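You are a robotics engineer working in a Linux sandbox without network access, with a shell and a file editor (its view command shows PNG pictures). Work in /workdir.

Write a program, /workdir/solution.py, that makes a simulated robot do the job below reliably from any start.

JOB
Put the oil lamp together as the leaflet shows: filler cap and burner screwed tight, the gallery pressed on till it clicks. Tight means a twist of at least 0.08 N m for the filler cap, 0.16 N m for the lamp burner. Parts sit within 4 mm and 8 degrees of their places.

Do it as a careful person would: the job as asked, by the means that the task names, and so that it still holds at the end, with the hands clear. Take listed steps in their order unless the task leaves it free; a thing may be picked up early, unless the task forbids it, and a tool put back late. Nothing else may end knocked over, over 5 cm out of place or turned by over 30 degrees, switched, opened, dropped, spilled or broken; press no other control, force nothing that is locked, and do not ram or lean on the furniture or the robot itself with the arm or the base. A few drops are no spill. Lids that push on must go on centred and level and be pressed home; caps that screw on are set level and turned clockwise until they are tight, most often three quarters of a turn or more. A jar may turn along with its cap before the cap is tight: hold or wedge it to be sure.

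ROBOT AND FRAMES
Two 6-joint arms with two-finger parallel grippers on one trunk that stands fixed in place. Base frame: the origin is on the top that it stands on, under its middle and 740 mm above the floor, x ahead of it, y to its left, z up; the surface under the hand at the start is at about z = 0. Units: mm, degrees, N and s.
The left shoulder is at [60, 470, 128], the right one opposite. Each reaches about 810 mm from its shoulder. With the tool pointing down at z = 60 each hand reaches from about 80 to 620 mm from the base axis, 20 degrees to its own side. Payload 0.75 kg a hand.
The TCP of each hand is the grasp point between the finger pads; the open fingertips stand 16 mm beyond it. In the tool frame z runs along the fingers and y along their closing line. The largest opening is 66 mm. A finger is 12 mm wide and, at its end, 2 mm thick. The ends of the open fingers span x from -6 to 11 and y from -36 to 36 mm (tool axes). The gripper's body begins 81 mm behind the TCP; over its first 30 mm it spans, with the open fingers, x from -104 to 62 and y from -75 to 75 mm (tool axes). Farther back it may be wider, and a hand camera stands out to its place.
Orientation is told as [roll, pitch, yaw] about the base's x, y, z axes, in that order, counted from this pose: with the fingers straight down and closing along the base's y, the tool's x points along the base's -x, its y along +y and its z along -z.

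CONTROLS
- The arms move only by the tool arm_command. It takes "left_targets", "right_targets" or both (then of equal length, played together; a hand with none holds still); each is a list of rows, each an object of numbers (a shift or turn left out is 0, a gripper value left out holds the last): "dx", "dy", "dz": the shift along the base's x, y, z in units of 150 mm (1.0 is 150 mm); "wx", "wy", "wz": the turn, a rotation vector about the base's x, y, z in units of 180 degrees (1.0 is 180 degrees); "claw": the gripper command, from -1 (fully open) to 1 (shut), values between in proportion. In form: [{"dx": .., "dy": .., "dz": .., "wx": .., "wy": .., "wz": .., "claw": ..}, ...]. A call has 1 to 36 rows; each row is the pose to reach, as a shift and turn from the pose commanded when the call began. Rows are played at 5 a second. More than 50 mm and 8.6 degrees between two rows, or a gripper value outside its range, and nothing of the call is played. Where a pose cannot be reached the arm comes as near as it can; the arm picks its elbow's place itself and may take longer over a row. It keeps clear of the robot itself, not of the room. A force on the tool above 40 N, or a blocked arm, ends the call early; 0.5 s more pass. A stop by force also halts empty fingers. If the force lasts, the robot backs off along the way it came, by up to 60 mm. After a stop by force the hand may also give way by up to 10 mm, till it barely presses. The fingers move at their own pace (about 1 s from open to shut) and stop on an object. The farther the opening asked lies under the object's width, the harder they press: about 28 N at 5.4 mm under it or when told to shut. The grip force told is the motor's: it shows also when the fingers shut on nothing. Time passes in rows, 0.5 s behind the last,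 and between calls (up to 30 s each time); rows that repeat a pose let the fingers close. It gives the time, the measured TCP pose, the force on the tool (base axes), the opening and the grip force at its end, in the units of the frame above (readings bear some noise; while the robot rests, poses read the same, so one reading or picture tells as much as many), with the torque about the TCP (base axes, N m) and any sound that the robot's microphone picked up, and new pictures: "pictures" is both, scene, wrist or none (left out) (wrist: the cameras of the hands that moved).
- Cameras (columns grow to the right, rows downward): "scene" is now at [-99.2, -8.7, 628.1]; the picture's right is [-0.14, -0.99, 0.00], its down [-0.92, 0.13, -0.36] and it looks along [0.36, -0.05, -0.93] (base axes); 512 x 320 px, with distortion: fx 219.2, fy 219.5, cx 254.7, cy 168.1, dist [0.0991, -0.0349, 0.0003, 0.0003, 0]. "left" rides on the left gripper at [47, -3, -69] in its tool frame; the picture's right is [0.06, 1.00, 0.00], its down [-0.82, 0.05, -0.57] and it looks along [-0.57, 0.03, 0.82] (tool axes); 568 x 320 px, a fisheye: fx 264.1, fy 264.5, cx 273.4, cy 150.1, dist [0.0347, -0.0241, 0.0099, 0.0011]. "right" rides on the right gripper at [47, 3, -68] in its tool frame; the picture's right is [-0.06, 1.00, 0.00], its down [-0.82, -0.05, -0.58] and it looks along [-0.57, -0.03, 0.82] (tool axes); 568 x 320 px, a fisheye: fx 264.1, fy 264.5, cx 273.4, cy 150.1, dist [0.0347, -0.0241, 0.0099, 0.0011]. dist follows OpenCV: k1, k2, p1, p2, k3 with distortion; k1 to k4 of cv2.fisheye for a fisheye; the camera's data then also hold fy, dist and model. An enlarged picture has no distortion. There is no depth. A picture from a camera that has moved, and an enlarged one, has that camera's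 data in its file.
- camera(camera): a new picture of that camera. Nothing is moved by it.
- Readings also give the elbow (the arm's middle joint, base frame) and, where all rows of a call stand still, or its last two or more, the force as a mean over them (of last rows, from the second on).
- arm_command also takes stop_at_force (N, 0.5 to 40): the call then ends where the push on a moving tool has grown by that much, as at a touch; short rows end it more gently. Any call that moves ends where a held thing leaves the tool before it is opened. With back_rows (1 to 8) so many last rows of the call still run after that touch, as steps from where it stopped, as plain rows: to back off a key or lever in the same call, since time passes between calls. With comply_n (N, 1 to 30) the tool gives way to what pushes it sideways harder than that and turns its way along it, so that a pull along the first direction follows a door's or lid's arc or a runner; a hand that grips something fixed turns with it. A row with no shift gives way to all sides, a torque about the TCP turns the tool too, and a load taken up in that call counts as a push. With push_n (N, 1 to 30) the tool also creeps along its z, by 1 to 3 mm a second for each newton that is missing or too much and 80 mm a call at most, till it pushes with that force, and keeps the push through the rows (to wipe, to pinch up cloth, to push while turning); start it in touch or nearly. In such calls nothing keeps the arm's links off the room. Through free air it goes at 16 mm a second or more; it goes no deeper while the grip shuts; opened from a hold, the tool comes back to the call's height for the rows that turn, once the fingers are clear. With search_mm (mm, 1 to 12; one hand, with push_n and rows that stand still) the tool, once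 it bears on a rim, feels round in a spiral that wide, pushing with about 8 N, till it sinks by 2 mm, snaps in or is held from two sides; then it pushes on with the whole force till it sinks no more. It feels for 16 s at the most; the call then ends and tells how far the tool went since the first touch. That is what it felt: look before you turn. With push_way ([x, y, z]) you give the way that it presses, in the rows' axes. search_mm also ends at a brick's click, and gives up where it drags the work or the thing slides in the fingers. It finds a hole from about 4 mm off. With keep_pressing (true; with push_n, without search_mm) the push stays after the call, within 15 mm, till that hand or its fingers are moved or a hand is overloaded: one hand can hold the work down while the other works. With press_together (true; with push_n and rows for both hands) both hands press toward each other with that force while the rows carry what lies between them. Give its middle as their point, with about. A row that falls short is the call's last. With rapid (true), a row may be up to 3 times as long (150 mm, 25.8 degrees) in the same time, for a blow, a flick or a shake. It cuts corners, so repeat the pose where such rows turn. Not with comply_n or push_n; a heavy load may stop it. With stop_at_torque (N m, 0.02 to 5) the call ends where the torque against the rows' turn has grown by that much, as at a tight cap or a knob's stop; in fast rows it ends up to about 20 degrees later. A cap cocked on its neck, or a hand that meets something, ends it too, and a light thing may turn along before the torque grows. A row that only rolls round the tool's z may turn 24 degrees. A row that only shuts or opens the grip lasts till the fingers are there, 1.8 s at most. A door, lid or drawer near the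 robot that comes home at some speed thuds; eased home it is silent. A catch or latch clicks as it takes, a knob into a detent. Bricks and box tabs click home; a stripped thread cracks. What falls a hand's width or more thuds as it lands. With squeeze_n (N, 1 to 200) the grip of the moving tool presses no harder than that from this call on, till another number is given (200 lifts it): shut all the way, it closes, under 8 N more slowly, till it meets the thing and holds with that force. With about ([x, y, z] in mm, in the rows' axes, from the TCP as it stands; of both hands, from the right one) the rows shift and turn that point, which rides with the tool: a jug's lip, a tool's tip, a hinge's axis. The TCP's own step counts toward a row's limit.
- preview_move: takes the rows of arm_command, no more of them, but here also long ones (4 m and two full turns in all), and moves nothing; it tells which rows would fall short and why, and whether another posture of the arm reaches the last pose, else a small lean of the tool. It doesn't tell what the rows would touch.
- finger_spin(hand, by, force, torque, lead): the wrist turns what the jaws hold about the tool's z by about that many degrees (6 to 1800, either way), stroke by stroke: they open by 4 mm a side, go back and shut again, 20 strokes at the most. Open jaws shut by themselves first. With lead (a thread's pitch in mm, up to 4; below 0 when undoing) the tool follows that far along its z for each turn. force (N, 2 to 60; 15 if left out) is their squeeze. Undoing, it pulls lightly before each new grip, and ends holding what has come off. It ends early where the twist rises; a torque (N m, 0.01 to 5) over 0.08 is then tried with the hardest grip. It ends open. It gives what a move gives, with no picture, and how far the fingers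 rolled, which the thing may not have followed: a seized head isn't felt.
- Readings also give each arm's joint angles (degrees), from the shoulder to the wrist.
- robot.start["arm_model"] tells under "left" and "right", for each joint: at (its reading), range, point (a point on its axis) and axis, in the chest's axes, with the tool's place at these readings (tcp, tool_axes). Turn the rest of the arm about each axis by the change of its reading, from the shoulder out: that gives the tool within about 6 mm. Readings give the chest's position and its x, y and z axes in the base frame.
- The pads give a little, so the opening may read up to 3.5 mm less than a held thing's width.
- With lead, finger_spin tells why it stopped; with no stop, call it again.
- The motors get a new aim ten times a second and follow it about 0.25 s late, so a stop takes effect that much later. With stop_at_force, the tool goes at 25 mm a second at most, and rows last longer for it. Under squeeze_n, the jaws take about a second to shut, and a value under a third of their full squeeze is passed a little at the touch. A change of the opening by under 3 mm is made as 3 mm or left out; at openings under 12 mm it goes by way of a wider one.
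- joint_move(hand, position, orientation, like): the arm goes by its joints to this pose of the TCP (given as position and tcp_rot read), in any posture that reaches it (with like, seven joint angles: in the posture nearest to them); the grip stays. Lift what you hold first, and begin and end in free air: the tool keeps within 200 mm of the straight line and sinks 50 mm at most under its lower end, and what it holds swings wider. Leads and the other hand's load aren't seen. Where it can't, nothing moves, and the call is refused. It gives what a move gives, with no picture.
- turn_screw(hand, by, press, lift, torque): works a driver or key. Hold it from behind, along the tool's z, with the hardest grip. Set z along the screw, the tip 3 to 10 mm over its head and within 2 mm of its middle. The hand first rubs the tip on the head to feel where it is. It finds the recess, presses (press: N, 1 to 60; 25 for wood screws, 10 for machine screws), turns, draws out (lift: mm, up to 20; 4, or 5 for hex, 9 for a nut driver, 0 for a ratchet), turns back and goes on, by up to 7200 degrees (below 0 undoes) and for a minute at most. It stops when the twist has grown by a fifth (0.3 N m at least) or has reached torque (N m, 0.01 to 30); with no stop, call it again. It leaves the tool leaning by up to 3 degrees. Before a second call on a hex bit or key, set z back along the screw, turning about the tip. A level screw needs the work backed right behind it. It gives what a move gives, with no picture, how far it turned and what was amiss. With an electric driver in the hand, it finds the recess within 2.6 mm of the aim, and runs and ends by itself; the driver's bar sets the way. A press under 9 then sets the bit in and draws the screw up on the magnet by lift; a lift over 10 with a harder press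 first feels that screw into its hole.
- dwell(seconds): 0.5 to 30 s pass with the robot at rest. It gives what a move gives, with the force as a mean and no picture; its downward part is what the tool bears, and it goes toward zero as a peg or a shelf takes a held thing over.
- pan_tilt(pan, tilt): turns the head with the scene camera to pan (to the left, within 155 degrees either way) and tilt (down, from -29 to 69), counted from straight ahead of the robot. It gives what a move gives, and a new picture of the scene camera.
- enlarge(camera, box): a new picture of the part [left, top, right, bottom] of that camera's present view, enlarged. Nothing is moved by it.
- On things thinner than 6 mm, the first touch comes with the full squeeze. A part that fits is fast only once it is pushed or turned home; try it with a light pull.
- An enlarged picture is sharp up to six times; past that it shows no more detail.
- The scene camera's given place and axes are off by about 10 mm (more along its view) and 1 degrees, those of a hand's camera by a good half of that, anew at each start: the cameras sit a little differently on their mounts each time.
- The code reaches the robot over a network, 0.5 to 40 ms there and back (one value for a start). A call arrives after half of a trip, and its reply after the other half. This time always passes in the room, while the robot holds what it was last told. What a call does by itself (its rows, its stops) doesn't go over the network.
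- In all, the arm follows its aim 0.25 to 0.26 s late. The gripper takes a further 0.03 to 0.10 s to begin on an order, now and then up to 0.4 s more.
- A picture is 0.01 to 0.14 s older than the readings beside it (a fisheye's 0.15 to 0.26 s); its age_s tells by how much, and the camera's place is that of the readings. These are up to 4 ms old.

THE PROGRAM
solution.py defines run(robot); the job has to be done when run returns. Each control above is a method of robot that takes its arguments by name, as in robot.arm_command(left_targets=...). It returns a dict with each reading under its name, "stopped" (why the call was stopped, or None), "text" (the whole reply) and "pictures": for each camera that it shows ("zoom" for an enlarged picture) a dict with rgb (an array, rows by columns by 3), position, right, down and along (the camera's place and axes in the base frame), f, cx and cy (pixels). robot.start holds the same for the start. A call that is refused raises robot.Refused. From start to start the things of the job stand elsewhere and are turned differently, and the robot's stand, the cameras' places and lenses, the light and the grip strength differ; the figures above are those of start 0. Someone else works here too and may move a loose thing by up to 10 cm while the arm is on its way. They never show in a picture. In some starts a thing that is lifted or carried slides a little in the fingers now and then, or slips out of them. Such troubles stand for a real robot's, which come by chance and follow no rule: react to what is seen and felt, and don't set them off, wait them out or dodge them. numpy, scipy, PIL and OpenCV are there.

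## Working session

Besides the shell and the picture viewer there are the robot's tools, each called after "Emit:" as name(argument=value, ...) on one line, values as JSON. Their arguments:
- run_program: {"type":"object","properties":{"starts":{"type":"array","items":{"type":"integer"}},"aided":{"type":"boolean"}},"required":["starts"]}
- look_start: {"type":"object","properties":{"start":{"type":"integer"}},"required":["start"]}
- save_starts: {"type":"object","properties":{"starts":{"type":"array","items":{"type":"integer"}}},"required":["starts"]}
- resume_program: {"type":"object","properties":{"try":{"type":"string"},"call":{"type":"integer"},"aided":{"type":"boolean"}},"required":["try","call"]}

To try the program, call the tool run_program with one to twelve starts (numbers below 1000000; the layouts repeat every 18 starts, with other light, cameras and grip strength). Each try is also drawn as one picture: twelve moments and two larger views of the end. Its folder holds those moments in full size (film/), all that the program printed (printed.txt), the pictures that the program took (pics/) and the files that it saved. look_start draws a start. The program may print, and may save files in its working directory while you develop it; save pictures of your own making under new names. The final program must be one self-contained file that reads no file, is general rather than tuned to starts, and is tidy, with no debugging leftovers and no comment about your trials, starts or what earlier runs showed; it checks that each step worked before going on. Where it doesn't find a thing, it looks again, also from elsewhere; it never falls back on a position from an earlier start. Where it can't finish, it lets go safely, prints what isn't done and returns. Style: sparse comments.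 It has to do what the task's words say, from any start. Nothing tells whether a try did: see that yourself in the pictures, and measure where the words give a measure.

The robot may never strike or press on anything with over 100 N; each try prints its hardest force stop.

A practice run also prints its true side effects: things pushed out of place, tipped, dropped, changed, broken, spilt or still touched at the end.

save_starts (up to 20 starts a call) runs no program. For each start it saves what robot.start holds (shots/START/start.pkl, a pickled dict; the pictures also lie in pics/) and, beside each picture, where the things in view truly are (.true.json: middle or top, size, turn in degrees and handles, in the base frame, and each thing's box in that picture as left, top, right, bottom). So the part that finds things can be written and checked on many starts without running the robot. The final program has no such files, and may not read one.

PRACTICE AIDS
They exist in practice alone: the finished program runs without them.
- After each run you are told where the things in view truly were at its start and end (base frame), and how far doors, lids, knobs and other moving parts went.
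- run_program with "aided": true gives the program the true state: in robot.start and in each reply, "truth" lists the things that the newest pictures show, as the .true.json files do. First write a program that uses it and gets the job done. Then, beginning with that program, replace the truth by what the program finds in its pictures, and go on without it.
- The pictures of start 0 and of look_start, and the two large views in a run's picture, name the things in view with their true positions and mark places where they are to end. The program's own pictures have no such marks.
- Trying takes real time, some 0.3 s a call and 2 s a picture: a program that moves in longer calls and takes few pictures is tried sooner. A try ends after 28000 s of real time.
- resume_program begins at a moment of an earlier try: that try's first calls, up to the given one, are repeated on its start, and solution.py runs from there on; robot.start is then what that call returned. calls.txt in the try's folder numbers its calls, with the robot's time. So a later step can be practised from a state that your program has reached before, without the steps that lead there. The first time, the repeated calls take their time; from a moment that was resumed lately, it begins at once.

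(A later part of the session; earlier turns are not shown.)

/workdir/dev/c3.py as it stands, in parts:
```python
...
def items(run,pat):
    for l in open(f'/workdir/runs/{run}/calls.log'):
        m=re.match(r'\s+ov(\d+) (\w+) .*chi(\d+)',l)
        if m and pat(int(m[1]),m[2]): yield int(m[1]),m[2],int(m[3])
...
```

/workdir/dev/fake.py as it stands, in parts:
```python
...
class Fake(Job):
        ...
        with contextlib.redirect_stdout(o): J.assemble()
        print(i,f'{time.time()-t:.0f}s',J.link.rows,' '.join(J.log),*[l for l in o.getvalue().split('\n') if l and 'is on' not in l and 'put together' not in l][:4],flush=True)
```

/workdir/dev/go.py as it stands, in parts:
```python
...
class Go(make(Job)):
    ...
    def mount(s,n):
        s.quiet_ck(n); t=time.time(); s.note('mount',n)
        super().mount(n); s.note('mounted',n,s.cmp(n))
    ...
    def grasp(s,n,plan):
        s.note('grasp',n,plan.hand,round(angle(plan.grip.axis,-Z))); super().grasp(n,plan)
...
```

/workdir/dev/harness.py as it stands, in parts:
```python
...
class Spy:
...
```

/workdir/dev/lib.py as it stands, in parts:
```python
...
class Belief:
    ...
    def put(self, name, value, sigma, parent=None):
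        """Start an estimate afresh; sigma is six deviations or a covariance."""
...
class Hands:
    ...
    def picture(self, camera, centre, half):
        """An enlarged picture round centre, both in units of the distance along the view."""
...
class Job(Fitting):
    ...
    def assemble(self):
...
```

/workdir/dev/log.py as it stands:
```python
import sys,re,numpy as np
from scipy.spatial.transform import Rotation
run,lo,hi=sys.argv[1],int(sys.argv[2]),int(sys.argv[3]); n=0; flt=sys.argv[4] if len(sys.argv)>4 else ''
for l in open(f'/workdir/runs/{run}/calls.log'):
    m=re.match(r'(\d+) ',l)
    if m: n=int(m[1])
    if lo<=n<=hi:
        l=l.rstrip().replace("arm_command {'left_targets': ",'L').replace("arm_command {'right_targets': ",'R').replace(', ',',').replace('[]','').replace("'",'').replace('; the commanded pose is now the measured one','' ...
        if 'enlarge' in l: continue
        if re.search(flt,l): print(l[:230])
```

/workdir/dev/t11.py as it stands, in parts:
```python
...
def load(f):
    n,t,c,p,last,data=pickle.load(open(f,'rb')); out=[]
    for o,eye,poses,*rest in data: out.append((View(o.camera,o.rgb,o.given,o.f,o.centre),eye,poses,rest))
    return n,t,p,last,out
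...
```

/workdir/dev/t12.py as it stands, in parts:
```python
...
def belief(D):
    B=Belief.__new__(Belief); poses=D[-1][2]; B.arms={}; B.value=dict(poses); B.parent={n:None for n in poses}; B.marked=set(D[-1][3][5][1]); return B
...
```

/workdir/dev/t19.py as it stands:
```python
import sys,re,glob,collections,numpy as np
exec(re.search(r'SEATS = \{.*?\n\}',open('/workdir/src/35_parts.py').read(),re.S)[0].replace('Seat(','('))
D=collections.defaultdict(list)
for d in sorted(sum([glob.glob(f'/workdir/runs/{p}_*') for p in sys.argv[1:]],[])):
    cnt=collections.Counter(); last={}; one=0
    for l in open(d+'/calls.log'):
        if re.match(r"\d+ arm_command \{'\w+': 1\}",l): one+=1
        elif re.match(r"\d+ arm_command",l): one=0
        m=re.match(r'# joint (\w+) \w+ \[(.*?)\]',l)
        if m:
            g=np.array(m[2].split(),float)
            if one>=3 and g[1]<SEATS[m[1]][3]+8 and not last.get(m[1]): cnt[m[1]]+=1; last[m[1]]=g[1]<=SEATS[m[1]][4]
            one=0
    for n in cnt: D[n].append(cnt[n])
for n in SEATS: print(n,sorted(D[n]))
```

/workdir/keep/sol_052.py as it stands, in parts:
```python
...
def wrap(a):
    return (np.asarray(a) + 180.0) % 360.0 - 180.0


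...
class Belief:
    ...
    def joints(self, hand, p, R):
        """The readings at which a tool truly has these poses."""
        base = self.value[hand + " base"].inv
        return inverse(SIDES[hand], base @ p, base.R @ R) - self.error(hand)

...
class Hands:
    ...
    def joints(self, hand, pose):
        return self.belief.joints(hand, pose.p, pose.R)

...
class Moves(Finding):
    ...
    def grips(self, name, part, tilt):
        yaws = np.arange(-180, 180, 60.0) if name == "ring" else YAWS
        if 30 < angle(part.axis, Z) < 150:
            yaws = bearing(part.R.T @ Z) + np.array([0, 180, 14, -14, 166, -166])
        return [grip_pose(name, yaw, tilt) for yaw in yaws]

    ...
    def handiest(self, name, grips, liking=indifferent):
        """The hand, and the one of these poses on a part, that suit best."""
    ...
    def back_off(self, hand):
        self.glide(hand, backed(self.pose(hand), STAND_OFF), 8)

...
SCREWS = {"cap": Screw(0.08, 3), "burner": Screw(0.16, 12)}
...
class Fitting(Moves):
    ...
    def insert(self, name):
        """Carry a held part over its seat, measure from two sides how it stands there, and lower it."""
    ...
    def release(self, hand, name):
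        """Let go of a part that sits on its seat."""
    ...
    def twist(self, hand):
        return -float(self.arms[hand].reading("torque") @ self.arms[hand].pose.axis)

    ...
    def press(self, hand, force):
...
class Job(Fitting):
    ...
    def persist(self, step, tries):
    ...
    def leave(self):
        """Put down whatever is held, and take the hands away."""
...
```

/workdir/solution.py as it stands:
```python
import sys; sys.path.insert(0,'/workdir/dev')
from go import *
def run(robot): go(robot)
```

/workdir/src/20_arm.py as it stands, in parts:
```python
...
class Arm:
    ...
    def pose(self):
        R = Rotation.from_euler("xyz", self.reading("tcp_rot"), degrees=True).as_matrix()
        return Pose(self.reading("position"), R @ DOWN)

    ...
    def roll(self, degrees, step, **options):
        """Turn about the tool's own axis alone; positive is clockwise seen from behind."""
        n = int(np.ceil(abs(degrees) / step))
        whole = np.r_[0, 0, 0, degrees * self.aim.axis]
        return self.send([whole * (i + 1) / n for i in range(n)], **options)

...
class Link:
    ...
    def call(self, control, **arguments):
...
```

Emit:
run_program(starts=[1016,1017,1019,2011,2012,2013,2014,2015,2016,2029,2031,2033], aided=true)

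```text
start 1016: the program ran to its end; ended at 988 s after 764 calls; force stops 0; side effects: none; picture: runs/053_start1016/film.png
truly, at the start (base frame, mm): iron lamp stand middle [282.0, 84.0, 13.0], turned -104.0 degrees; brass lamp font middle [229.0, 334.0, 30.0], turned -58.0 degrees; shade ring middle [413.0, 348.0, 6.0], turned -94.0 degrees; round wick middle [274.0, -322.0, 13.0], turned -137.0 degrees; flame spreader middle [300.0, -112.0, 16.0], turned -65.0 degrees; glass chimney middle [422.0, -28.0, 75.0], turned 95.0 degrees; green lamp shade middle [514.0, -144.0, 44.0], turned 80.0 degrees; filler cap middle [446.0, 33.0, 8.0], turned -125.0 degrees; lamp burner middle [392.0, -114.0, 14.0], turned 56.0 degrees; chimney gallery middle [169.0, -150.0, 14.0], turned -39.0 degrees; drilled block middle [433.0, 180.0, 10.0], turned -90.0 degrees; oil lamp leaflet middle [599.0, 248.0, 133.0], turned -89.0 degrees
truly, at the end (base frame, mm): iron lamp stand middle [282.0, 83.0, 13.0], turned -104.0 degrees; brass lamp font middle [283.0, 83.0, 40.0], turned -135.0 degrees; shade ring middle [284.0, 83.0, 92.0], turned -172.0 degrees; round wick middle [284.0, 84.0, 119.0], turned -139.0 degrees; flame spreader middle [284.0, 83.0, 128.0], turned -81.0 degrees; glass chimney middle [284.0, 82.0, 184.0], turned 65.0 degrees; green lamp shade middle [284.0, 83.0, 133.0], turned 97.0 degrees; filler cap middle [248.0, 47.0, 62.0], turned 175.0 degrees; lamp burner middle [277.0, 85.0, 96.0], turned -112.0 degrees; chimney gallery middle [283.0, 83.0, 110.0], turned 5.0 degrees; drilled block middle [433.0, 180.0, 10.0], turned -90.0 degrees
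c0.26 c0.17 b0.29 b0.25 The lamp is put together.
total 994s, robot 988.5, calls 764

start 1017: the program ran to its end; ended at 1125 s after 876 calls; force stops 0; side effects: none; picture: runs/053_start1017/film.png
truly, at the start (base frame, mm): iron lamp stand middle [456.0, 51.0, 13.0], turned -98.0 degrees; brass lamp font middle [299.0, 259.0, 30.0], turned -83.0 degrees; shade ring middle [466.0, 321.0, 6.0], turned -11.0 degrees; round wick middle [225.0, -222.0, 13.0], turned -151.0 degrees; flame spreader middle [312.0, 113.0, 16.0], turned 122.0 degrees; glass chimney middle [422.0, -143.0, 75.0], turned 9.0 degrees; green lamp shade middle [452.0, -273.0, 44.0], turned 106.0 degrees; filler cap middle [215.0, 70.0, 8.0], turned 150.0 degrees; lamp burner middle [338.0, -82.0, 14.0], turned 50.0 degrees; chimney gallery middle [290.0, 10.0, 14.0], turned 142.0 degrees; drilled block middle [483.0, 180.0, 10.0], turned -90.0 degrees; oil lamp leaflet middle [662.0, 320.0, 133.0], turned -90.0 degrees
truly, at the end (base frame, mm): iron lamp stand middle [424.0, 71.0, 13.0], turned -95.0 degrees; brass lamp font middle [425.0, 71.0, 40.0], turned 110.0 degrees; shade ring middle [425.0, 70.0, 92.0], turned -73.0 degrees; round wick middle [426.0, 70.0, 119.0], turned -135.0 degrees; flame spreader middle [426.0, 71.0, 128.0], turned 94.0 degrees; glass chimney middle [426.0, 70.0, 184.0], turned -8.0 degrees; green lamp shade middle [425.0, 70.0, 133.0], turned -177.0 degrees; filler cap middle [408.0, 118.0, 62.0], turned 169.0 degrees; lamp burner middle [422.0, 77.0, 96.0], turned -155.0 degrees; chimney gallery middle [425.0, 71.0, 110.0], turned 144.0 degrees
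c0.23 c0.20 b0.26 b0.39 The lamp is put together.
total 1085s, robot 1125.1, calls 876

start 1019: the program ran to its end; ended at 1030 s after 784 calls; force stops 0; side effects: none; picture: runs/053_start1019/film.png
truly, at the start (base frame, mm): iron lamp stand middle [374.0, -63.0, 13.0], turned -89.0 degrees; brass lamp font middle [301.0, 133.0, 30.0], turned -86.0 degrees; shade ring middle [460.0, 227.0, 6.0], turned -81.0 degrees; round wick middle [462.0, -214.0, 13.0], turned 17.0 degrees; flame spreader middle [188.0, -85.0, 16.0], turned -172.0 degrees; glass chimney middle [579.0, -85.0, 75.0], turned 8.0 degrees; green lamp shade middle [402.0, -330.0, 44.0], turned 62.0 degrees; filler cap middle [233.0, 22.0, 8.0], turned -135.0 degrees; lamp burner middle [73.0, -149.0, 14.0], turned -72.0 degrees; chimney gallery middle [233.0, -227.0, 14.0], turned 165.0 degrees; drilled block middle [483.0, 80.0, 10.0], turned -90.0 degrees; oil lamp leaflet middle [656.0, 194.0, 133.0], turned -93.0 degrees
truly, at the end (base frame, mm): iron lamp stand middle [375.0, -62.0, 13.0], turned -89.0 degrees; brass lamp font middle [376.0, -62.0, 40.0], turned -133.0 degrees; shade ring middle [377.0, -62.0, 92.0], turned -37.0 degrees; flame spreader middle [377.0, -62.0, 128.0], turned -165.0 degrees; glass chimney middle [377.0, -62.0, 184.0], turned 45.0 degrees; green lamp shade middle [378.0, -62.0, 133.0], turned 116.0 degrees; filler cap middle [342.0, -98.0, 62.0], turned -163.0 degrees; chimney gallery middle [376.0, -62.0, 110.0], turned -144.0 degrees
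c0.18 c0.26 ~[249] things have been moved.
b0.23 b0.27 The lamp is put together.
total 1019s, robot 1029.5, calls 784

start 2011: the program ran to its end; ended at 1086 s after 816 calls; force stops 0; side effects: none; picture: runs/053_start2011/film.png
truly, at the start (base frame, mm): iron lamp stand middle [363.0, 50.0, 13.0], turned -90.0 degrees; brass lamp font middle [150.0, 267.0, 30.0], turned -130.0 degrees; shade ring middle [365.0, 310.0, 6.0], turned -102.0 degrees; round wick middle [261.0, -88.0, 13.0], turned -75.0 degrees; flame spreader middle [496.0, 84.0, 16.0], turned -161.0 degrees; glass chimney middle [433.0, -99.0, 75.0], turned -22.0 degrees; green lamp shade middle [190.0, -243.0, 44.0], turned 121.0 degrees; filler cap middle [328.0, 201.0, 8.0], turned 93.0 degrees; lamp burner middle [582.0, -30.0, 14.0], turned 38.0 degrees; chimney gallery middle [406.0, -260.0, 14.0], turned -47.0 degrees; drilled block middle [483.0, 180.0, 10.0], turned -90.0 degrees; oil lamp leaflet middle [662.0, 320.0, 133.0], turned -90.0 degrees
truly, at the end (base frame, mm): iron lamp stand middle [363.0, 49.0, 13.0], turned -90.0 degrees; brass lamp font middle [364.0, 49.0, 40.0], turned 109.0 degrees; shade ring middle [364.0, 48.0, 92.0], turned -84.0 degrees; round wick middle [364.0, 49.0, 119.0], turned -69.0 degrees; flame spreader middle [364.0, 48.0, 128.0], turned -171.0 degrees; glass chimney middle [363.0, 48.0, 184.0], turned -16.0 degrees; green lamp shade middle [365.0, 49.0, 133.0], turned 157.0 degrees; filler cap middle [347.0, 96.0, 62.0], turned 84.0 degrees; chimney gallery middle [364.0, 49.0, 110.0], turned -43.0 degrees
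c0.17 c0.20 b0.25 b0.26 The lamp is put together.
total 1061s, robot 1085.8, calls 816

start 2012: the program ran to its end; ended at 1004 s after 787 calls; force stops 0; side effects: none; picture: runs/053_start2012/film.png
truly, at the start (base frame, mm): iron lamp stand middle [326.0, 1.0, 13.0], turned -87.0 degrees; brass lamp font middle [206.0, 294.0, 30.0], turned -104.0 degrees; shade ring middle [409.0, 306.0, 6.0], turned -95.0 degrees; round wick middle [221.0, -114.0, 13.0], turned 26.0 degrees; flame spreader middle [589.0, -72.0, 16.0], turned 17.0 degrees; glass chimney middle [476.0, -33.0, 75.0], turned -139.0 degrees; green lamp shade middle [375.0, -239.0, 44.0], turned -44.0 degrees; filler cap middle [164.0, 66.0, 8.0], turned 124.0 degrees; lamp burner middle [123.0, -142.0, 14.0], turned -73.0 degrees; chimney gallery middle [103.0, -238.0, 14.0], turned 153.0 degrees; drilled block middle [433.0, 130.0, 10.0], turned -90.0 degrees; oil lamp leaflet middle [610.0, 263.0, 133.0], turned -88.0 degrees
truly, at the end (base frame, mm): iron lamp stand middle [327.0, 0.0, 13.0], turned -87.0 degrees; brass lamp font middle [327.0, 1.0, 40.0], turned 102.0 degrees; shade ring middle [326.0, 2.0, 92.0], turned -97.0 degrees; round wick middle [327.0, 2.0, 119.0], turned -10.0 degrees; glass chimney middle [327.0, 2.0, 184.0], turned -116.0 degrees; green lamp shade middle [327.0, 2.0, 133.0], turned 10.0 degrees; filler cap middle [316.0, 50.0, 62.0], turned 134.0 degrees; lamp burner middle [321.0, 6.0, 96.0], turned -130.0 degrees
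c0.25 c0.16 b0.29 b0.24 The lamp is put together.
total 987s, robot 1004.2, calls 787

start 2013: the program ran to its end; ended at 1010 s after 777 calls; force stops 0; side effects: none; picture: runs/053_start2013/film.png
truly, at the start (base frame, mm): iron lamp stand middle [175.0, 4.0, 13.0], turned -79.0 degrees; brass lamp font middle [145.0, 247.0, 30.0], turned -91.0 degrees; shade ring middle [308.0, 262.0, 6.0], turned -91.0 degrees; round wick middle [342.0, 54.0, 13.0], turned 119.0 degrees; flame spreader middle [245.0, -170.0, 16.0], turned -65.0 degrees; glass chimney middle [453.0, 28.0, 75.0], turned -69.0 degrees; green lamp shade middle [344.0, -288.0, 44.0], turned 65.0 degrees; filler cap middle [-22.0, -92.0, 8.0], turned 74.0 degrees; lamp burner middle [143.0, -246.0, 14.0], turned -142.0 degrees; chimney gallery middle [409.0, -106.0, 14.0], turned 102.0 degrees; drilled block middle [333.0, 130.0, 10.0], turned -90.0 degrees; oil lamp leaflet middle [501.0, 321.0, 133.0], turned -91.0 degrees
truly, at the end (base frame, mm): iron lamp stand middle [175.0, 6.0, 13.0], turned -79.0 degrees; brass lamp font middle [175.0, 6.0, 40.0], turned 147.0 degrees; shade ring middle [176.0, 6.0, 92.0], turned -104.0 degrees; round wick middle [176.0, 5.0, 119.0], turned 117.0 degrees; flame spreader middle [176.0, 6.0, 128.0], turned -95.0 degrees; glass chimney middle [176.0, 6.0, 184.0], turned -114.0 degrees; green lamp shade middle [176.0, 7.0, 133.0], turned 126.0 degrees; filler cap middle [133.0, 33.0, 62.0], turned -18.0 degrees; chimney gallery middle [175.0, 6.0, 110.0], turned 166.0 degrees; oil lamp leaflet middle [501.0, 321.0, 133.0], turned -91.0 degrees; drilled block middle [333.0, 130.0, 10.0], turned -90.0 degrees
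c0.24 c0.16 b0.31 b0.35 The lamp is put together.
total 1014s, robot 1010.2, calls 777

start 2014: the program ran to its end; ended at 982 s after 733 calls; force stops 0; side effects: none; picture: runs/053_start2014/film.png
truly, at the start (base frame, mm): iron lamp stand middle [176.0, -17.0, 13.0], turned -167.0 degrees; brass lamp font middle [55.0, 244.0, 30.0], turned -60.0 degrees; shade ring middle [246.0, 265.0, 6.0], turned -103.0 degrees; round wick middle [302.0, -65.0, 13.0], turned -76.0 degrees; flame spreader middle [368.0, -153.0, 16.0], turned -103.0 degrees; glass chimney middle [450.0, -96.0, 75.0], turned -28.0 degrees; green lamp shade middle [261.0, -297.0, 44.0], turned -54.0 degrees; filler cap middle [-80.0, -142.0, 8.0], turned -90.0 degrees; lamp burner middle [20.0, -118.0, 34.0], turned -120.0 degrees; chimney gallery middle [110.0, -273.0, 14.0], turned 79.0 degrees; drilled block middle [333.0, 80.0, 10.0], turned -90.0 degrees; oil lamp leaflet middle [485.0, 253.0, 133.0], turned -90.0 degrees
truly, at the end (base frame, mm): iron lamp stand middle [177.0, -17.0, 13.0], turned -167.0 degrees; brass lamp font middle [176.0, -18.0, 40.0], turned -45.0 degrees; shade ring middle [176.0, -17.0, 92.0], turned -123.0 degrees; round wick middle [176.0, -17.0, 119.0], turned -47.0 degrees; flame spreader middle [176.0, -17.0, 128.0], turned -91.0 degrees; glass chimney middle [176.0, -18.0, 184.0], turned 12.0 degrees; green lamp shade middle [176.0, -16.0, 133.0], turned 3.0 degrees; filler cap middle [212.0, -53.0, 62.0], turned -118.0 degrees; chimney gallery middle [176.0, -18.0, 110.0], turned 32.0 degrees; oil lamp leaflet middle [485.0, 253.0, 133.0], turned -90.0 degrees
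~[54] stopped in row 7 (left hand): the held thing left the tool.
c0.29 c0.16 b0.25 b0.31 The lamp is put together.
total 988s, robot 982.0, calls 733

start 2015: the program ran to its end; ended at 994 s after 763 calls; force stops 0; side effects: none; picture: runs/053_start2015/film.png
truly, at the start (base frame, mm): iron lamp stand middle [259.0, 116.0, 13.0], turned -93.0 degrees; brass lamp font middle [186.0, 299.0, 30.0], turned 107.0 degrees; shade ring middle [364.0, 352.0, 6.0], turned -91.0 degrees; round wick middle [65.0, 143.0, 13.0], turned 134.0 degrees; flame spreader middle [524.0, 71.0, 16.0], turned -133.0 degrees; glass chimney middle [419.0, 109.0, 75.0], turned -30.0 degrees; green lamp shade middle [403.0, -163.0, 44.0], turned -1.0 degrees; filler cap middle [142.0, -140.0, 8.0], turned -166.0 degrees; lamp burner middle [230.0, -59.0, 14.0], turned 65.0 degrees; chimney gallery middle [181.0, -224.0, 14.0], turned 50.0 degrees; drilled block middle [383.0, 230.0, 10.0], turned -90.0 degrees; oil lamp leaflet middle [545.0, 374.0, 133.0], turned -89.0 degrees
truly, at the end (base frame, mm): iron lamp stand middle [260.0, 115.0, 13.0], turned -93.0 degrees; brass lamp font middle [260.0, 116.0, 40.0], turned 23.0 degrees; shade ring middle [260.0, 116.0, 92.0], turned -98.0 degrees; glass chimney middle [260.0, 116.0, 184.0], turned -38.0 degrees; green lamp shade middle [259.0, 114.0, 133.0], turned -6.0 degrees; lamp burner middle [267.0, 114.0, 96.0], turned 69.0 degrees; oil lamp leaflet middle [545.0, 374.0, 133.0], turned -89.0 degrees; drilled block middle [383.0, 230.0, 10.0], turned -90.0 degrees
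c0.25 c0.30 ~[230] things have been moved.
b0.25 b0.28 The lamp is put together.
total 994s, robot 993.8, calls 763

start 2016: the program ran to its end; ended at 1043 s after 812 calls; force stops 0; side effects: none; picture: runs/053_start2016/film.png
truly, at the start (base frame, mm): iron lamp stand middle [244.0, -6.0, 13.0], turned -98.0 degrees; brass lamp font middle [114.0, 200.0, 30.0], turned -25.0 degrees; shade ring middle [308.0, 244.0, 6.0], turned -100.0 degrees; round wick middle [99.0, -141.0, 13.0], turned -26.0 degrees; flame spreader middle [379.0, -199.0, 16.0], turned 174.0 degrees; glass chimney middle [92.0, -231.0, 75.0], turned -21.0 degrees; green lamp shade middle [352.0, -330.0, 44.0], turned 121.0 degrees; filler cap middle [367.0, -88.0, 8.0], turned 21.0 degrees; lamp burner middle [235.0, -176.0, 14.0], turned 160.0 degrees; chimney gallery middle [212.0, -393.0, 14.0], turned -97.0 degrees; drilled block middle [383.0, 80.0, 10.0], turned -90.0 degrees; oil lamp leaflet middle [554.0, 183.0, 133.0], turned -94.0 degrees
truly, at the end (base frame, mm): iron lamp stand middle [244.0, -5.0, 13.0], turned -98.0 degrees; brass lamp font middle [244.0, -6.0, 40.0], turned -98.0 degrees; shade ring middle [244.0, -6.0, 92.0], turned -73.0 degrees; flame spreader middle [244.0, -5.0, 128.0], turned -139.0 degrees; glass chimney middle [243.0, -6.0, 184.0], turned -64.0 degrees; green lamp shade middle [245.0, -5.0, 133.0], turned -176.0 degrees; filler cap middle [237.0, -55.0, 62.0], turned 59.0 degrees; lamp burner middle [244.0, -13.0, 96.0], turned -2.0 degrees
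c0.19 c0.24 b0.29 b0.24 The lamp is put together.
total 1006s, robot 1042.8, calls 812

start 2029: the program ran to its end; ended at 1036 s after 804 calls; force stops 0; side effects: none; picture: runs/053_start2029/film.png
truly, at the start (base frame, mm): iron lamp stand middle [363.0, 50.0, 13.0], turned -90.0 degrees; brass lamp font middle [150.0, 267.0, 30.0], turned -130.0 degrees; shade ring middle [365.0, 310.0, 6.0], turned -102.0 degrees; round wick middle [261.0, -88.0, 13.0], turned -75.0 degrees; flame spreader middle [496.0, 84.0, 16.0], turned -161.0 degrees; glass chimney middle [433.0, -99.0, 75.0], turned -22.0 degrees; green lamp shade middle [190.0, -243.0, 44.0], turned 121.0 degrees; filler cap middle [328.0, 201.0, 8.0], turned 93.0 degrees; lamp burner middle [582.0, -30.0, 14.0], turned 38.0 degrees; chimney gallery middle [406.0, -260.0, 14.0], turned -47.0 degrees; drilled block middle [483.0, 180.0, 10.0], turned -90.0 degrees; oil lamp leaflet middle [662.0, 320.0, 133.0], turned -90.0 degrees
truly, at the end (base frame, mm): iron lamp stand middle [364.0, 48.0, 13.0], turned -90.0 degrees; brass lamp font middle [364.0, 49.0, 40.0], turned 72.0 degrees; shade ring middle [364.0, 49.0, 92.0], turned -145.0 degrees; round wick middle [364.0, 49.0, 119.0], turned -71.0 degrees; flame spreader middle [364.0, 49.0, 128.0], turned -171.0 degrees; glass chimney middle [364.0, 49.0, 184.0], turned -17.0 degrees; green lamp shade middle [365.0, 49.0, 133.0], turned 156.0 degrees; filler cap middle [380.0, 97.0, 62.0], turned 0.0 degrees; lamp burner middle [359.0, 54.0, 96.0], turned -137.0 degrees; chimney gallery middle [364.0, 49.0, 110.0], turned -51.0 degrees
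c0.16 c0.16 b0.27 b0.28 ~[594] things have been moved.
The lamp is put together.
total 1022s, robot 1036.3, calls 804

start 2031: the program ran to its end; ended at 1306 s after 930 calls; force stops 0; side effects: none; picture: runs/053_start2031/film.png
truly, at the start (base frame, mm): iron lamp stand middle [175.0, 4.0, 13.0], turned -79.0 degrees; brass lamp font middle [145.0, 247.0, 30.0], turned -91.0 degrees; shade ring middle [308.0, 262.0, 6.0], turned -91.0 degrees; round wick middle [342.0, 54.0, 13.0], turned 119.0 degrees; flame spreader middle [245.0, -170.0, 16.0], turned -65.0 degrees; glass chimney middle [453.0, 28.0, 75.0], turned -69.0 degrees; green lamp shade middle [344.0, -288.0, 44.0], turned 65.0 degrees; filler cap middle [-22.0, -92.0, 8.0], turned 74.0 degrees; lamp burner middle [143.0, -246.0, 14.0], turned -142.0 degrees; chimney gallery middle [409.0, -106.0, 14.0], turned 102.0 degrees; drilled block middle [333.0, 130.0, 10.0], turned -90.0 degrees; oil lamp leaflet middle [501.0, 321.0, 133.0], turned -91.0 degrees
truly, at the end (base frame, mm): iron lamp stand middle [176.0, 5.0, 13.0], turned -79.0 degrees; brass lamp font middle [176.0, 6.0, 40.0], turned -163.0 degrees; shade ring middle [176.0, 6.0, 92.0], turned 169.0 degrees; round wick middle [176.0, 5.0, 119.0], turned 102.0 degrees; flame spreader middle [176.0, 5.0, 128.0], turned -115.0 degrees; glass chimney middle [176.0, 5.0, 184.0], turned -126.0 degrees; green lamp shade middle [177.0, 6.0, 133.0], turned 133.0 degrees; filler cap middle [128.0, -9.0, 62.0], turned 30.0 degrees; lamp burner middle [170.0, 9.0, 96.0], turned -117.0 degrees; oil lamp leaflet middle [501.0, 321.0, 133.0], turned -91.0 degrees; drilled block middle [333.0, 130.0, 10.0],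 turned -90.0 degrees
~[126] no clear way for the left arm.
c0.38 c0.22 ~[267] stopped in row 11 (right hand): the held thing left the tool.
b0.28 b0.24 ~[551] things have been moved.
The lamp is put together.
total 1285s, robot 1306.3, calls 930

start 2033: the program ran to its end; ended at 1088 s after 818 calls; force stops 0; side effects: none; picture: runs/053_start2033/film.png
truly, at the start (base frame, mm): iron lamp stand middle [259.0, 116.0, 13.0], turned -93.0 degrees; brass lamp font middle [186.0, 299.0, 30.0], turned 107.0 degrees; shade ring middle [364.0, 352.0, 6.0], turned -91.0 degrees; round wick middle [65.0, 143.0, 13.0], turned 134.0 degrees; flame spreader middle [524.0, 71.0, 16.0], turned -133.0 degrees; glass chimney middle [419.0, 109.0, 75.0], turned -30.0 degrees; green lamp shade middle [403.0, -163.0, 44.0], turned -1.0 degrees; filler cap middle [142.0, -140.0, 8.0], turned -166.0 degrees; lamp burner middle [230.0, -59.0, 14.0], turned 65.0 degrees; chimney gallery middle [181.0, -224.0, 14.0], turned 50.0 degrees; drilled block middle [383.0, 230.0, 10.0], turned -90.0 degrees; oil lamp leaflet middle [545.0, 374.0, 133.0], turned -89.0 degrees
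truly, at the end (base frame, mm): iron lamp stand middle [260.0, 114.0, 13.0], turned -93.0 degrees; brass lamp font middle [262.0, 114.0, 40.0], turned 104.0 degrees; shade ring middle [261.0, 113.0, 92.0], turned -117.0 degrees; round wick middle [262.0, 113.0, 119.0], turned 133.0 degrees; flame spreader middle [262.0, 114.0, 128.0], turned 169.0 degrees; glass chimney middle [261.0, 113.0, 184.0], turned -45.0 degrees; green lamp shade middle [261.0, 111.0, 133.0], turned 63.0 degrees; filler cap middle [249.0, 162.0, 62.0], turned -106.0 degrees; lamp burner middle [263.0, 120.0, 96.0], turned 169.0 degrees; chimney gallery middle [262.0, 114.0, 110.0], turned 95.0 degrees; oil lamp leaflet middle [545.0, 374.0, 133.0], turned -89.0 degrees; drilled block middle [383.0, 230.0, 10.0], turned -90.0 degrees
c0.21 c0.15 ~[276] stopped in row 8 (left hand): the held thing left the tool.
~[297] things have been moved.
b0.27 b0.23 The lamp is put together.
total 1079s, robot 1087.7, calls 818
```

```bash
cd /workdir; cp keep/sol_052.py solution.py; grep -H "heard: pop\|heard: thud\|crack" runs/05*/calls.log | cut -c1-200; python3 dev/t19.py 053; python3 dev/log.py 053_start2031 100 150 | cut -c1-200 | grep -v "R1}\|L1}"
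```

```text
runs/050_start164/calls.log:1081 arm_command {'right_targets': 28} 1419.6 [329.4, -30.9, 102.5] [13.3, 53.2, -37.5] F [-6.7, -5.6, 1.0] T [-0.04, -0.02, 0.01] o 32.2 25.8 ['heard: pop']
runs/050_start178/calls.log:928 arm_command {'right_targets': 11} 1157.8 [181.0, -30.3, 292.4] [-4.4, -24.3, 117.3] F [-0.8, -0.4, -6.3] T [0.21, -0.15, -0.06] o 48.3 0.0 ['heard: thud']
font [1, 1, 1, 1, 1, 1, 1, 1, 1, 1, 1, 1]
cap [1, 1, 1, 1, 1, 1, 1, 1, 1, 1, 1, 2]
burner [1, 1, 1, 1, 1, 1, 1, 1, 1, 1, 1, 1]
ring [1, 1, 1, 1, 1, 1, 1, 1, 1, 1, 1, 1]
wick [1, 1, 1, 1, 1, 1, 1, 1, 1, 1, 1, 2]
spreader [1, 1, 1, 1, 1, 1, 1, 1, 1, 1, 1, 1]
gallery [1, 1, 1, 1, 1, 1, 1, 1, 1, 1, 1, 2]
chimney [1, 1, 1, 1, 1, 1, 1, 1, 1, 1, 1, 2]
shade [1, 1, 1, 1, 1, 1, 1, 1, 1, 1, 1, 1]
100 R8} 148.3 [-22.7,-97.4,53.6] [-2.9,-3.5,-127.6] F [0.1,-1.0,-5.8] T [0.22,0.1,-0.03] o 23.5 33.2 
101 R17} 152.3 [130.1,-26.0,115.1] [-2.5,-4.2,-157.4] F [-1.5,-8.3,-2.5] T [0.17,0.02,0.04] o 23.5 32.7 
   ov33 right f857 fon88 cap95
# joint cap right [ 2. 37.  1.] truth [132.0,-22.0,98.0] t0 [90.0,105.0] est [129.9 -23.9  97.7]
103 L31} 160.4 [117.3,47.5,103.3] [-4.8,-64.5,-68.2] F [-0.5,5.4,2.4] T [-0.16,-0.09,0.09] o 66.0 0.0 
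104 R7} 162.4 [131.0,-24.1,107.4] [-2.4,-3.1,-157.4] F [-0.4,2.4,3.2] T [-0.24,0.07,0.0] o 23.5 33.4 
   ov34 right f890 fon95 cap96
# joint cap right [ 0.9 29.6  0.2] truth [133.0,-20.0,90.0] t1 [82.0,98.0] est [130.9 -21.8  90.3]
   ov35 left f985 fon74 cap96
# joint cap left [ 2.1 29.4  1.6] truth [133.0,-20.0,90.0] t1 [82.0,98.0] est [133.  -20.7  90.1]
107 R7} 164.8 [127.8,-24.2,99.0] [-2.4,-4.6,-157.5] F [0.2,1.9,2.9] T [-0.3,0.03,0.04] o 23.5 33.3 
   ov36 right f888 fon89 cap97
# joint cap right [ 4.  21.1  1. ] truth [129.0,-21.0,81.0] t0 [74.0,89.0] est [127.9 -22.1  81.8]
   ov37 left f1091 fon74 cap97
# joint cap left [ 2.1 20.6  0.2] truth [129.0,-21.0,81.0] t0 [74.0,89.0] est [129.3 -21.4  81.3]
   ov38 right f981 fon98 cap98
# joint cap right [1.4 5.8 0.5] truth [132.0,-21.0,66.0] t0 [59.0,74.0] est [130.6 -22.4  66.5]
   ov39 left f1338 fon71 cap98
# joint cap left [0.1 4.6 0.3] truth [132.0,-21.0,66.0] t0 [59.0,74.0] est [131.6 -21.5  65.4]
122 R5} 174.8 [130.6,-24.1,83.3] [-2.9,-4.2,-157.7] F [0.9,3.9,11.9] T [-0.35,-0.01,-0.04] o 23.5 33.1 
123 R4,stop_at_torque: 0.12} 176.9 [130.8,-24.2,83.2] [-0.7,-5.2,175.3] F [0.6,-3.2,12.2] T [0.1,-0.16,0.08] o 23.5 33.0 
124 R5} 178.5 [130.7,-24.1,83.2] [-0.7,-5.3,175.1] F [1.8,-1.2,13.4] T [-0.18,-0.04,0.05] o 23.5 32.6 
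125 R4,stop_at_torque: 0.12} 179.8 [130.5,-24.1,83.1] [1.8,-5.1,147.8] F [-0.1,-2.1,11.8] T [-0.03,-0.15,0.08] o 23.5 33.2 
126 R2} 180.8 [131.1,-24.7,80.8] [2.2,-5.2,147.6] F [-0.8,-0.5,-1.1] T [0.09,-0.05,-0.01] o 38.8 0.1 
# recover 39 Traceback (most recent call last): |   File "/workdir/dev/lib.py",line 2506,in persist |     return step() |   File "/workdir/dev/lib.py",line 2519,in step |     self.attempt(name,holds) 
128 L11} 185.7 [101.8,93.8,122.5] [-5.3,-64.2,-67.9] F [-0.3,-8.0,-4.9] T [-0.22,-0.11,0.02] o 66.0 0.0 
130 R11} 189.2 [132.5,-26.8,135.2] [2.6,-5.5,148.0] F [0.4,-0.2,-5.8] T [0.26,-0.02,-0.06] o 38.8 0.2 
# grasp cap right 0
131 L36} 197.7 [325.8,459.4,269.0] [6.7,-3.1,6.4] F [-5.3,1.2,-4.8] T [0.04,-0.28,-0.01] o 66.0 0.1 
132 L5} 199.2 [206.9,459.5,273.1] [-1.9,-0.3,1.6] F [6.0,0.5,3.3] T [-0.02,-0.23,-0.01] o 66.0 0.1 
133 R11} 202.0 [129.3,-22.5,137.8] [-1.5,-5.0,-167.3] F [-1.5,-9.6,-3.7] T [0.25,0.03,-0.04] o 65.6 0.0 
   ov40 right f1221 fon91 cap98
135 R11} 205.1 [129.3,-23.9,102.4] [-1.6,-4.9,-167.6] F [0.1,0.5,3.7] T [-0.22,-0.01,0.03] o 38.8 0.0 
   ov41 right f971 fon93 cap99
146 R2,squeeze_n: 200} 213.0 [129.0,-22.9,83.6] [-1.6,-5.0,-167.9] F [2.3,6.4,5.7] T [-0.41,0.09,-0.03] o 23.5 33.6 
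147 R5} 214.6 [129.0,-22.9,83.6] [-1.6,-4.9,-167.9] F [0.6,2.8,2.6] T [-0.4,0.1,0.01] o 23.5 32.6 
148 R16,stop_at_torque: 0.12} 219.5 [128.7,-22.6,84.0] [4.9,1.6,64.9] F [-2.4,-8.2,0.3] T [0.3,-0.08,-0.02] o 23.5 32.8 
149 R5} 221.1 [128.7,-22.4,84.2] [4.9,1.6,64.8] F [-1.9,-5.3,0.1] T [0.14,-0.02,0.03] o 23.5 33.1 
150 R5} 222.6 [128.7,-22.4,84.0] [4.9,1.6,64.8] F [-0.2,0.9,1.0] T [-0.24,0.0,0.01] o 23.5 33.1 
```

```bash
cd /workdir && cat > dev/lay.py <<'E'
import glob,pickle,numpy as np
L=[pickle.load(open(glob.glob(f'/workdir/runs/03[67]_start{i+18}/tiles.pkl')[0],'rb'))[1] for i in range(18)]
if __name__=='__main__':
    names=list(L[0]); print(names)
    for n in names:
        P=np.array([np.array(l[n]['centre'][:2])-l['block']['centre'][:2] for l in L if n in l]); A=np.array([l[n]['centre'][:2] for l in L if n in l])
        print(n,'rel',P.min(0),P.max(0),'abs',A.min(0),A.max(0),'near shoulder',np.round(np.ptp([0])),np.round(max(min(np.hypot(*(a-[60,s*470])) for s in (1,-1)) for a in A)),'mast',np.round(np.hypot(*A.T).min()))
    R={'stand':80,'font':66,'cap':12,'burner':34,'ring':63,'wick':11,'spreader':10,'gallery':26,'chimney':25,'shade':58,'block':20}
    print(sorted(round(min(np.hypot(*(np.array(l[a]['centre'][:2])-l[b]['centre'][:2]))-R[a]-R[b] for a in R for b in R if a<b)) for l in L))
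    print([tuple(map(int,l['block']['centre'][:2])) for l in L])
E
cd dev && python3 lay.py
```

```text
['stand', 'font', 'ring', 'wick', 'spreader', 'chimney', 'shade', 'cap', 'burner', 'gallery', 'block', 'leaflet']
stand rel [-199. -146.] [-27. -62.] abs [166. -66.] [456. 116.] near shoulder 0 577.0 mast 171.0
font rel [-343.  -69.] [-182.  164.] abs [-26. 111.] [301. 334.] near shoulder 0 414.0 mast 191.0
ring rel [-163.  109.] [-17. 215.] abs [196. 209.] [466. 367.] near shoulder 0 468.0 mast 362.0
wick rel [-416. -502.] [ 85. -64.] abs [-133. -322.] [518. 143.] near shoulder 0 615.0 mast 143.0
spreader rel [-356. -300.] [156.  24.] abs [  25. -199.] [589. 174.] near shoulder 0 666.0 mast 126.0
chimney rel [-442. -469.] [ 120. -102.] abs [-159. -389.] [579. 109.] near shoulder 0 646.0 mast 178.0
shade rel [-293. -454.] [ 120. -298.] abs [ 190. -330.] [ 603. -144.] near shoulder 0 599.0 mast 308.0
cap rel [-413. -370.] [31. 21.] abs [ -80. -281.] [464. 201.] near shoulder 0 600.0 mast 84.0
burner rel [-410. -496.] [  99. -133.] abs [  20. -366.] [582. -30.] near shoulder 0 683.0 mast 107.0
gallery rel [-371. -473.] [  83. -158.] abs [  30. -393.] [566.  22.] near shoulder 0 648.0 mast 142.0
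block rel [0. 0.] [0. 0.] abs [283.  80.] [483. 230.] near shoulder 0 575.0 mast 335.0
leaflet rel [150.  68.] [179. 219.] abs [456. 172.] [662. 374.] near shoulder 0 669.0 mast 535.0
[26, 27, 28, 29, 30, 32, 33, 34, 35, 37, 38, 38, 40, 40, 44, 47, 52, 54]
[(383, 80), (283, 180), (283, 180), (433, 130), (433, 130), (483, 80), (483, 180), (483, 180), (433, 180), (483, 180), (433, 130), (483, 80), (483, 80), (483, 180), (433, 130), (333, 130), (333, 80), (383, 230)]
```

```bash
cd /workdir && cat > dev/synth.py <<'E'
"""Offline planning on made-up layouts: synth.py lo hi"""
from fake import *
from lay import L
import copy,io,contextlib
RAD={'stand':80,'font':66,'ring':63,'shade':58,'burner':34,'chimney':25,'gallery':26,'cap':12,'wick':11,'spreader':10,'block':22}
SMALL=['burner','chimney','gallery','cap','wick','spreader']
def layout(k):
    g=np.random.default_rng(k); i=k%18
    while True:
        T=copy.deepcopy(L[i]); b=np.array(T['block']['centre'][:2],float); put={'block':b}
        for n in list(RAD)[:-1]:
            for _ in range(300):
                l=L[g.integers(18)]; src=g.choice(SMALL) if n in SMALL else n
                p=b+np.array(l[src]['centre'][:2])-l['block']['centre'][:2]+g.normal(size=2)*(30 if n in SMALL else 15)
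                d=[np.hypot(*(p-[60,s*470])) for s in (1,-1)]
                if 170<min(d)<(580 if n in('stand','shade') else 680) and np.hypot(*p)>70+RAD[n] and p[0]>-170 and (p-b)[0]<(160 if (p-b)[1]<-60 else 60) and all(np.hypot(*(p-q))-RAD[n]-RAD[m]>26 for m,q in put.items()): put[n]=p; break
            else: break
        else: break
    for n,p in put.items():
        T[n]['centre']=[*p,T[n]['centre'][2]]
        if n!='block': T[n]['yaw']=g.uniform(-180,180)
    return T
def job(k):
    J=Fake(k%18,np.random.default_rng(k),True); J.T=layout(k); return J
if __name__=='__main__':
    for k in range(int(sys.argv[1]),int(sys.argv[2])):
        t=time.time(); J=job(k); o=io.StringIO()
        try:
            with contextlib.redirect_stdout(o): J.assemble()
        except Exception as e: print('CRASH',repr(e),file=o)
        odd=[l for l in o.getvalue().split('\n') if l and 'is on' not in l and 'put together' not in l]
        print(k,'OK' if 'put together' in o.getvalue() else 'FAIL',f'{time.time()-t:.0f}s',' '.join(J.log) if odd or 'CLEAR' in J.log else '',*odd[:3],flush=True)
E
cd dev && export OMP_NUM_THREADS=1 OPENBLAS_NUM_THREADS=1 && (timeout 560 python3 synth.py 0 200 > /tmp/s1 2>&1 & timeout 560 python3 synth.py 200 400 > /tmp/s2 2>&1; wait); cat /tmp/s1 /tmp/s2 | awk '{print $2}' | sort | uniq -c; cat /tmp/s1 /tmp/s2 | awk 'NF>3' | cut -c1-330
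```

```text
    105 OK
13 OK 13s fon:L0 cap:R0 cap:L0x4e105 CLEAR bur:L0x5e92 rin:L0 wic:L0 spr:R30 gal:L10+l0 chi:L30 sha:R60 Trying again: no way to reach the burner.
25 OK 17s fon:L0 cap:R0 cap:L0x40e87 bur:R62 bur:L0x5e70 rin:L0 wic:R20 spr:L10 gal:R20+l0 chi:L30 sha:R60 Trying again: the cap does not get tight. Trying again: the cap does not get tight.
37 OK 16s fon:L0 cap:R0x4e86 bur:L70 bur:R0x5e68 rin:L0 wic:R0 spr:L10 gal:R0+r0 chi:L30 sha:R60 Trying again: no clear way for the left arm.
206 OK 10s fon:L0 cap:L0x5e95 bur:R66 bur:L0x5e78 rin:L0 wic:L0 CLEAR spr:L0 gal:R20+l0 chi:L30 sha:R60 Trying again: no way to reach the spreader.
211 OK 10s fon:L0 cap:R0x5e60 bur:R70 bur:L0x5e53 rin:L10 CLEAR wic:L10 spr:L10 gal:L30+l0 chi:R40 sha:R60 Trying again: no way to reach the wick.
224 OK 16s fon:L0 cap:R10 cap:L0x5e88 CLEAR bur:L0x5e69 rin:L0 wic:R20 spr:R20 gal:L0+l0 chi:L30 sha:R60 Trying again: no way to reach the burner.
244 OK 13s fon:L0 cap:R0x5e80 bur:R62 bur:L0x5e57 rin:L10 wic:R10 spr:R10 gal:R10+r0 chi:R30 sha:R60 Trying again: no clear way for the right arm. The right hand could not draw back: out of the right arm's reach.
```

```bash
cd /workdir && sed -n '/def roll/,/^$/p;/def settle/,/^$/p;/def send/,/^$/p' src/20_arm.py && cat > dev/undo.py <<'E'
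from go import *
def undo(robot):
    J=Go(Spy(robot)); J.aided=True
    J.persist(J.get_bearings,2); J.persist(J.draw_stand_near,3); J.mount('font')
    def rel(n):
        t=J.link.robot.truth; return round(float(wrap(t[n]['yaw']-t['font']['yaw'])))
    for n in ('cap','burner'):
        J.mount(n)
        J.grasp(n,J.handiest(n,J.grips(n,J.pose(n),0),lambda p:-abs(J.joints(p.hand,p.target@p.grip)[5])/100))
        h=J.belief.parent[n]; a=J.arms[h]; J.press(h,SCREWS[n].press+3); out=[]
        for _ in range(16):
            a.roll(-1.5,1.5); J.link.call('dwell',seconds=.5); J.link.call('camera',camera=h)
            out.append(f'{J.twist(h):.2f}/{rel(n)}')
        print('\nundo',n,' '.join(out))
        J.release(h,n); J.back_off(h)
    J.leave()
E
cat > solution.py <<'E'
import sys; sys.path.insert(0,'/workdir/dev')
from undo import *
def run(robot): undo(robot)
E
grep -n "class Spy" -A32 dev/harness.py | cut -c1-220
```

```text
    def send(self, steps, opening=None, **options):
        rows = [dict(zip(("dx", "dy", "dz", "wx", "wy", "wz"), map(float, np.r_[d[:3] / 150, d[3:] / 180])))
                for d in steps]
        if opening is not None:
            for row in rows:
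                row["claw"] = float(np.clip(1 - 2 * opening / FULL_OPEN, -1, 1))
        reply = self.link.call("arm_command", **{f"{self.name}_targets": rows}, **options)
        stopped = reply["stopped"] or ("out of reach" in reply["text"] and f"the {self.name} arm fell short")
        self.aim = self.neutral if stopped else self.aim.nudged(steps[-1])
        return stopped

    def settle(self, opening=None, **options):
        """Take the lead off the joints, so that they do not creep on."""
        aim = self.neutral
        poses = self.spaced([self.aim, aim])[1:] + [aim] * (opening is not None)
        return self.send([self.aim.offset_to(pose) for pose in poses], opening, **options)

    def roll(self, degrees, step, **options):
        """Turn about the tool's own axis alone; positive is clockwise seen from behind."""
        n = int(np.ceil(abs(degrees) / step))
        whole = np.r_[0, 0, 0, degrees * self.aim.axis]
        return self.send([whole * (i + 1) / n for i in range(n)], **options)

6:class Spy:
7-    def __init__(s,robot,n=0):
8-        SPY[0]=s
9-        s.r=robot; s.start=robot.start; s.Refused=robot.Refused; s.n=n; s.truth={}; s.note(robot.start); s.f=open('calls.log','w'); s.last=robot.start
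10-    def note(s,r):
11-        for t in r.get('truth') or []: s.truth[t['name'].split()[-1]]=t
12-    def __getattr__(s,name):
13-        def call(**k):
14-            r=getattr(s.r,name)(**k); s.note(r)
15-            s.n+=1
16-            h=k.get('hand') or ('left' if 'left_targets' in k else 'right' if 'right_targets' in k else None)
17-            o={a:(len(b) if 'targets' in a else b) for a,b in k.items() if a!='box'}
18-            extra=[l for l in r['text'].split('\n') if not l.startswith(('stops so far','left_','right_','left joints','right joints','chest','head pan','time:','pictures','truth')) and l.strip()] if 'time' in r else 
19-            if name=='dwell': extra=[f'{a[0]} F{r[a+"_wrist_force"][2]} T{r[a+"_torque"][2]}' for a in ('left','right')]
20-            print(s.n,name,o,*([r['time'],r[h+'_position'],r[h+'_tcp_rot'],'F',r[h+'_wrist_force'],'T',r[h+'_torque'],'o',r[h+'_opening'],r[h+'_finger_force']] if h else []),extra,file=s.f,flush=True)
21-            s.extra=extra
22-            if extra and name!='dwell' and 'torque grew' not in extra[0] and 'left the tool' not in extra[0] and extra!=['heard: snap']: print('   >>',s.n,name,' | '.join(extra)[:400])
23-            return r
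24-        return call
25-_play=Arm.play
26-def play(s,path,*a,**k):
27-    b,l=s.q,s.lead.copy(); r=_play(s,path,*a,**k)
28-    if not r: pickle.dump((s.name,b,l,np.array(path),s.q,s.lead.copy(),s.load),open('moves.pkl','ab'))
29-    return r
30-Arm.play=play
31-def overlay(B,v,names,shares):
32-    im=v.rgb.copy(); eye=B.eye(v.camera,v.given)
33-    for n in names:
34-        P,T=B.outline(v,n,7)
35-        for p in v.pixels((eye.inv@B.pose(n))@P): cv2.circle(im,tuple(np.round(p*8).astype(int)),7,(255,0,255) if shares.get(n,0)>=.4 else (255,0,0),-1,cv2.LINE_AA,3)
36-    cv2.putText(im,' '.join(f'{a[:3]}{b*100:.0f}' for a,b in shares.items()),(2,14),0,.45,(255,255,0))
37-    return im
38-def make(Base):
```

```bash
cd /workdir && python3 - <<'E'
s=open('dev/undo.py').read()
s=s.replace("J.link.call('camera',camera=h)\n            out.append(f'{J.twist(h):.2f}/{rel(n)}')","t=J.twist(h); J.picture(h,(0,-.2),.9)\n            out.append(f'{t:.2f}/{rel(n)}')")
open('dev/undo.py','w').write(s)
E
cd dev && python3 -c "import undo" && echo ok
```

```text
ok
```

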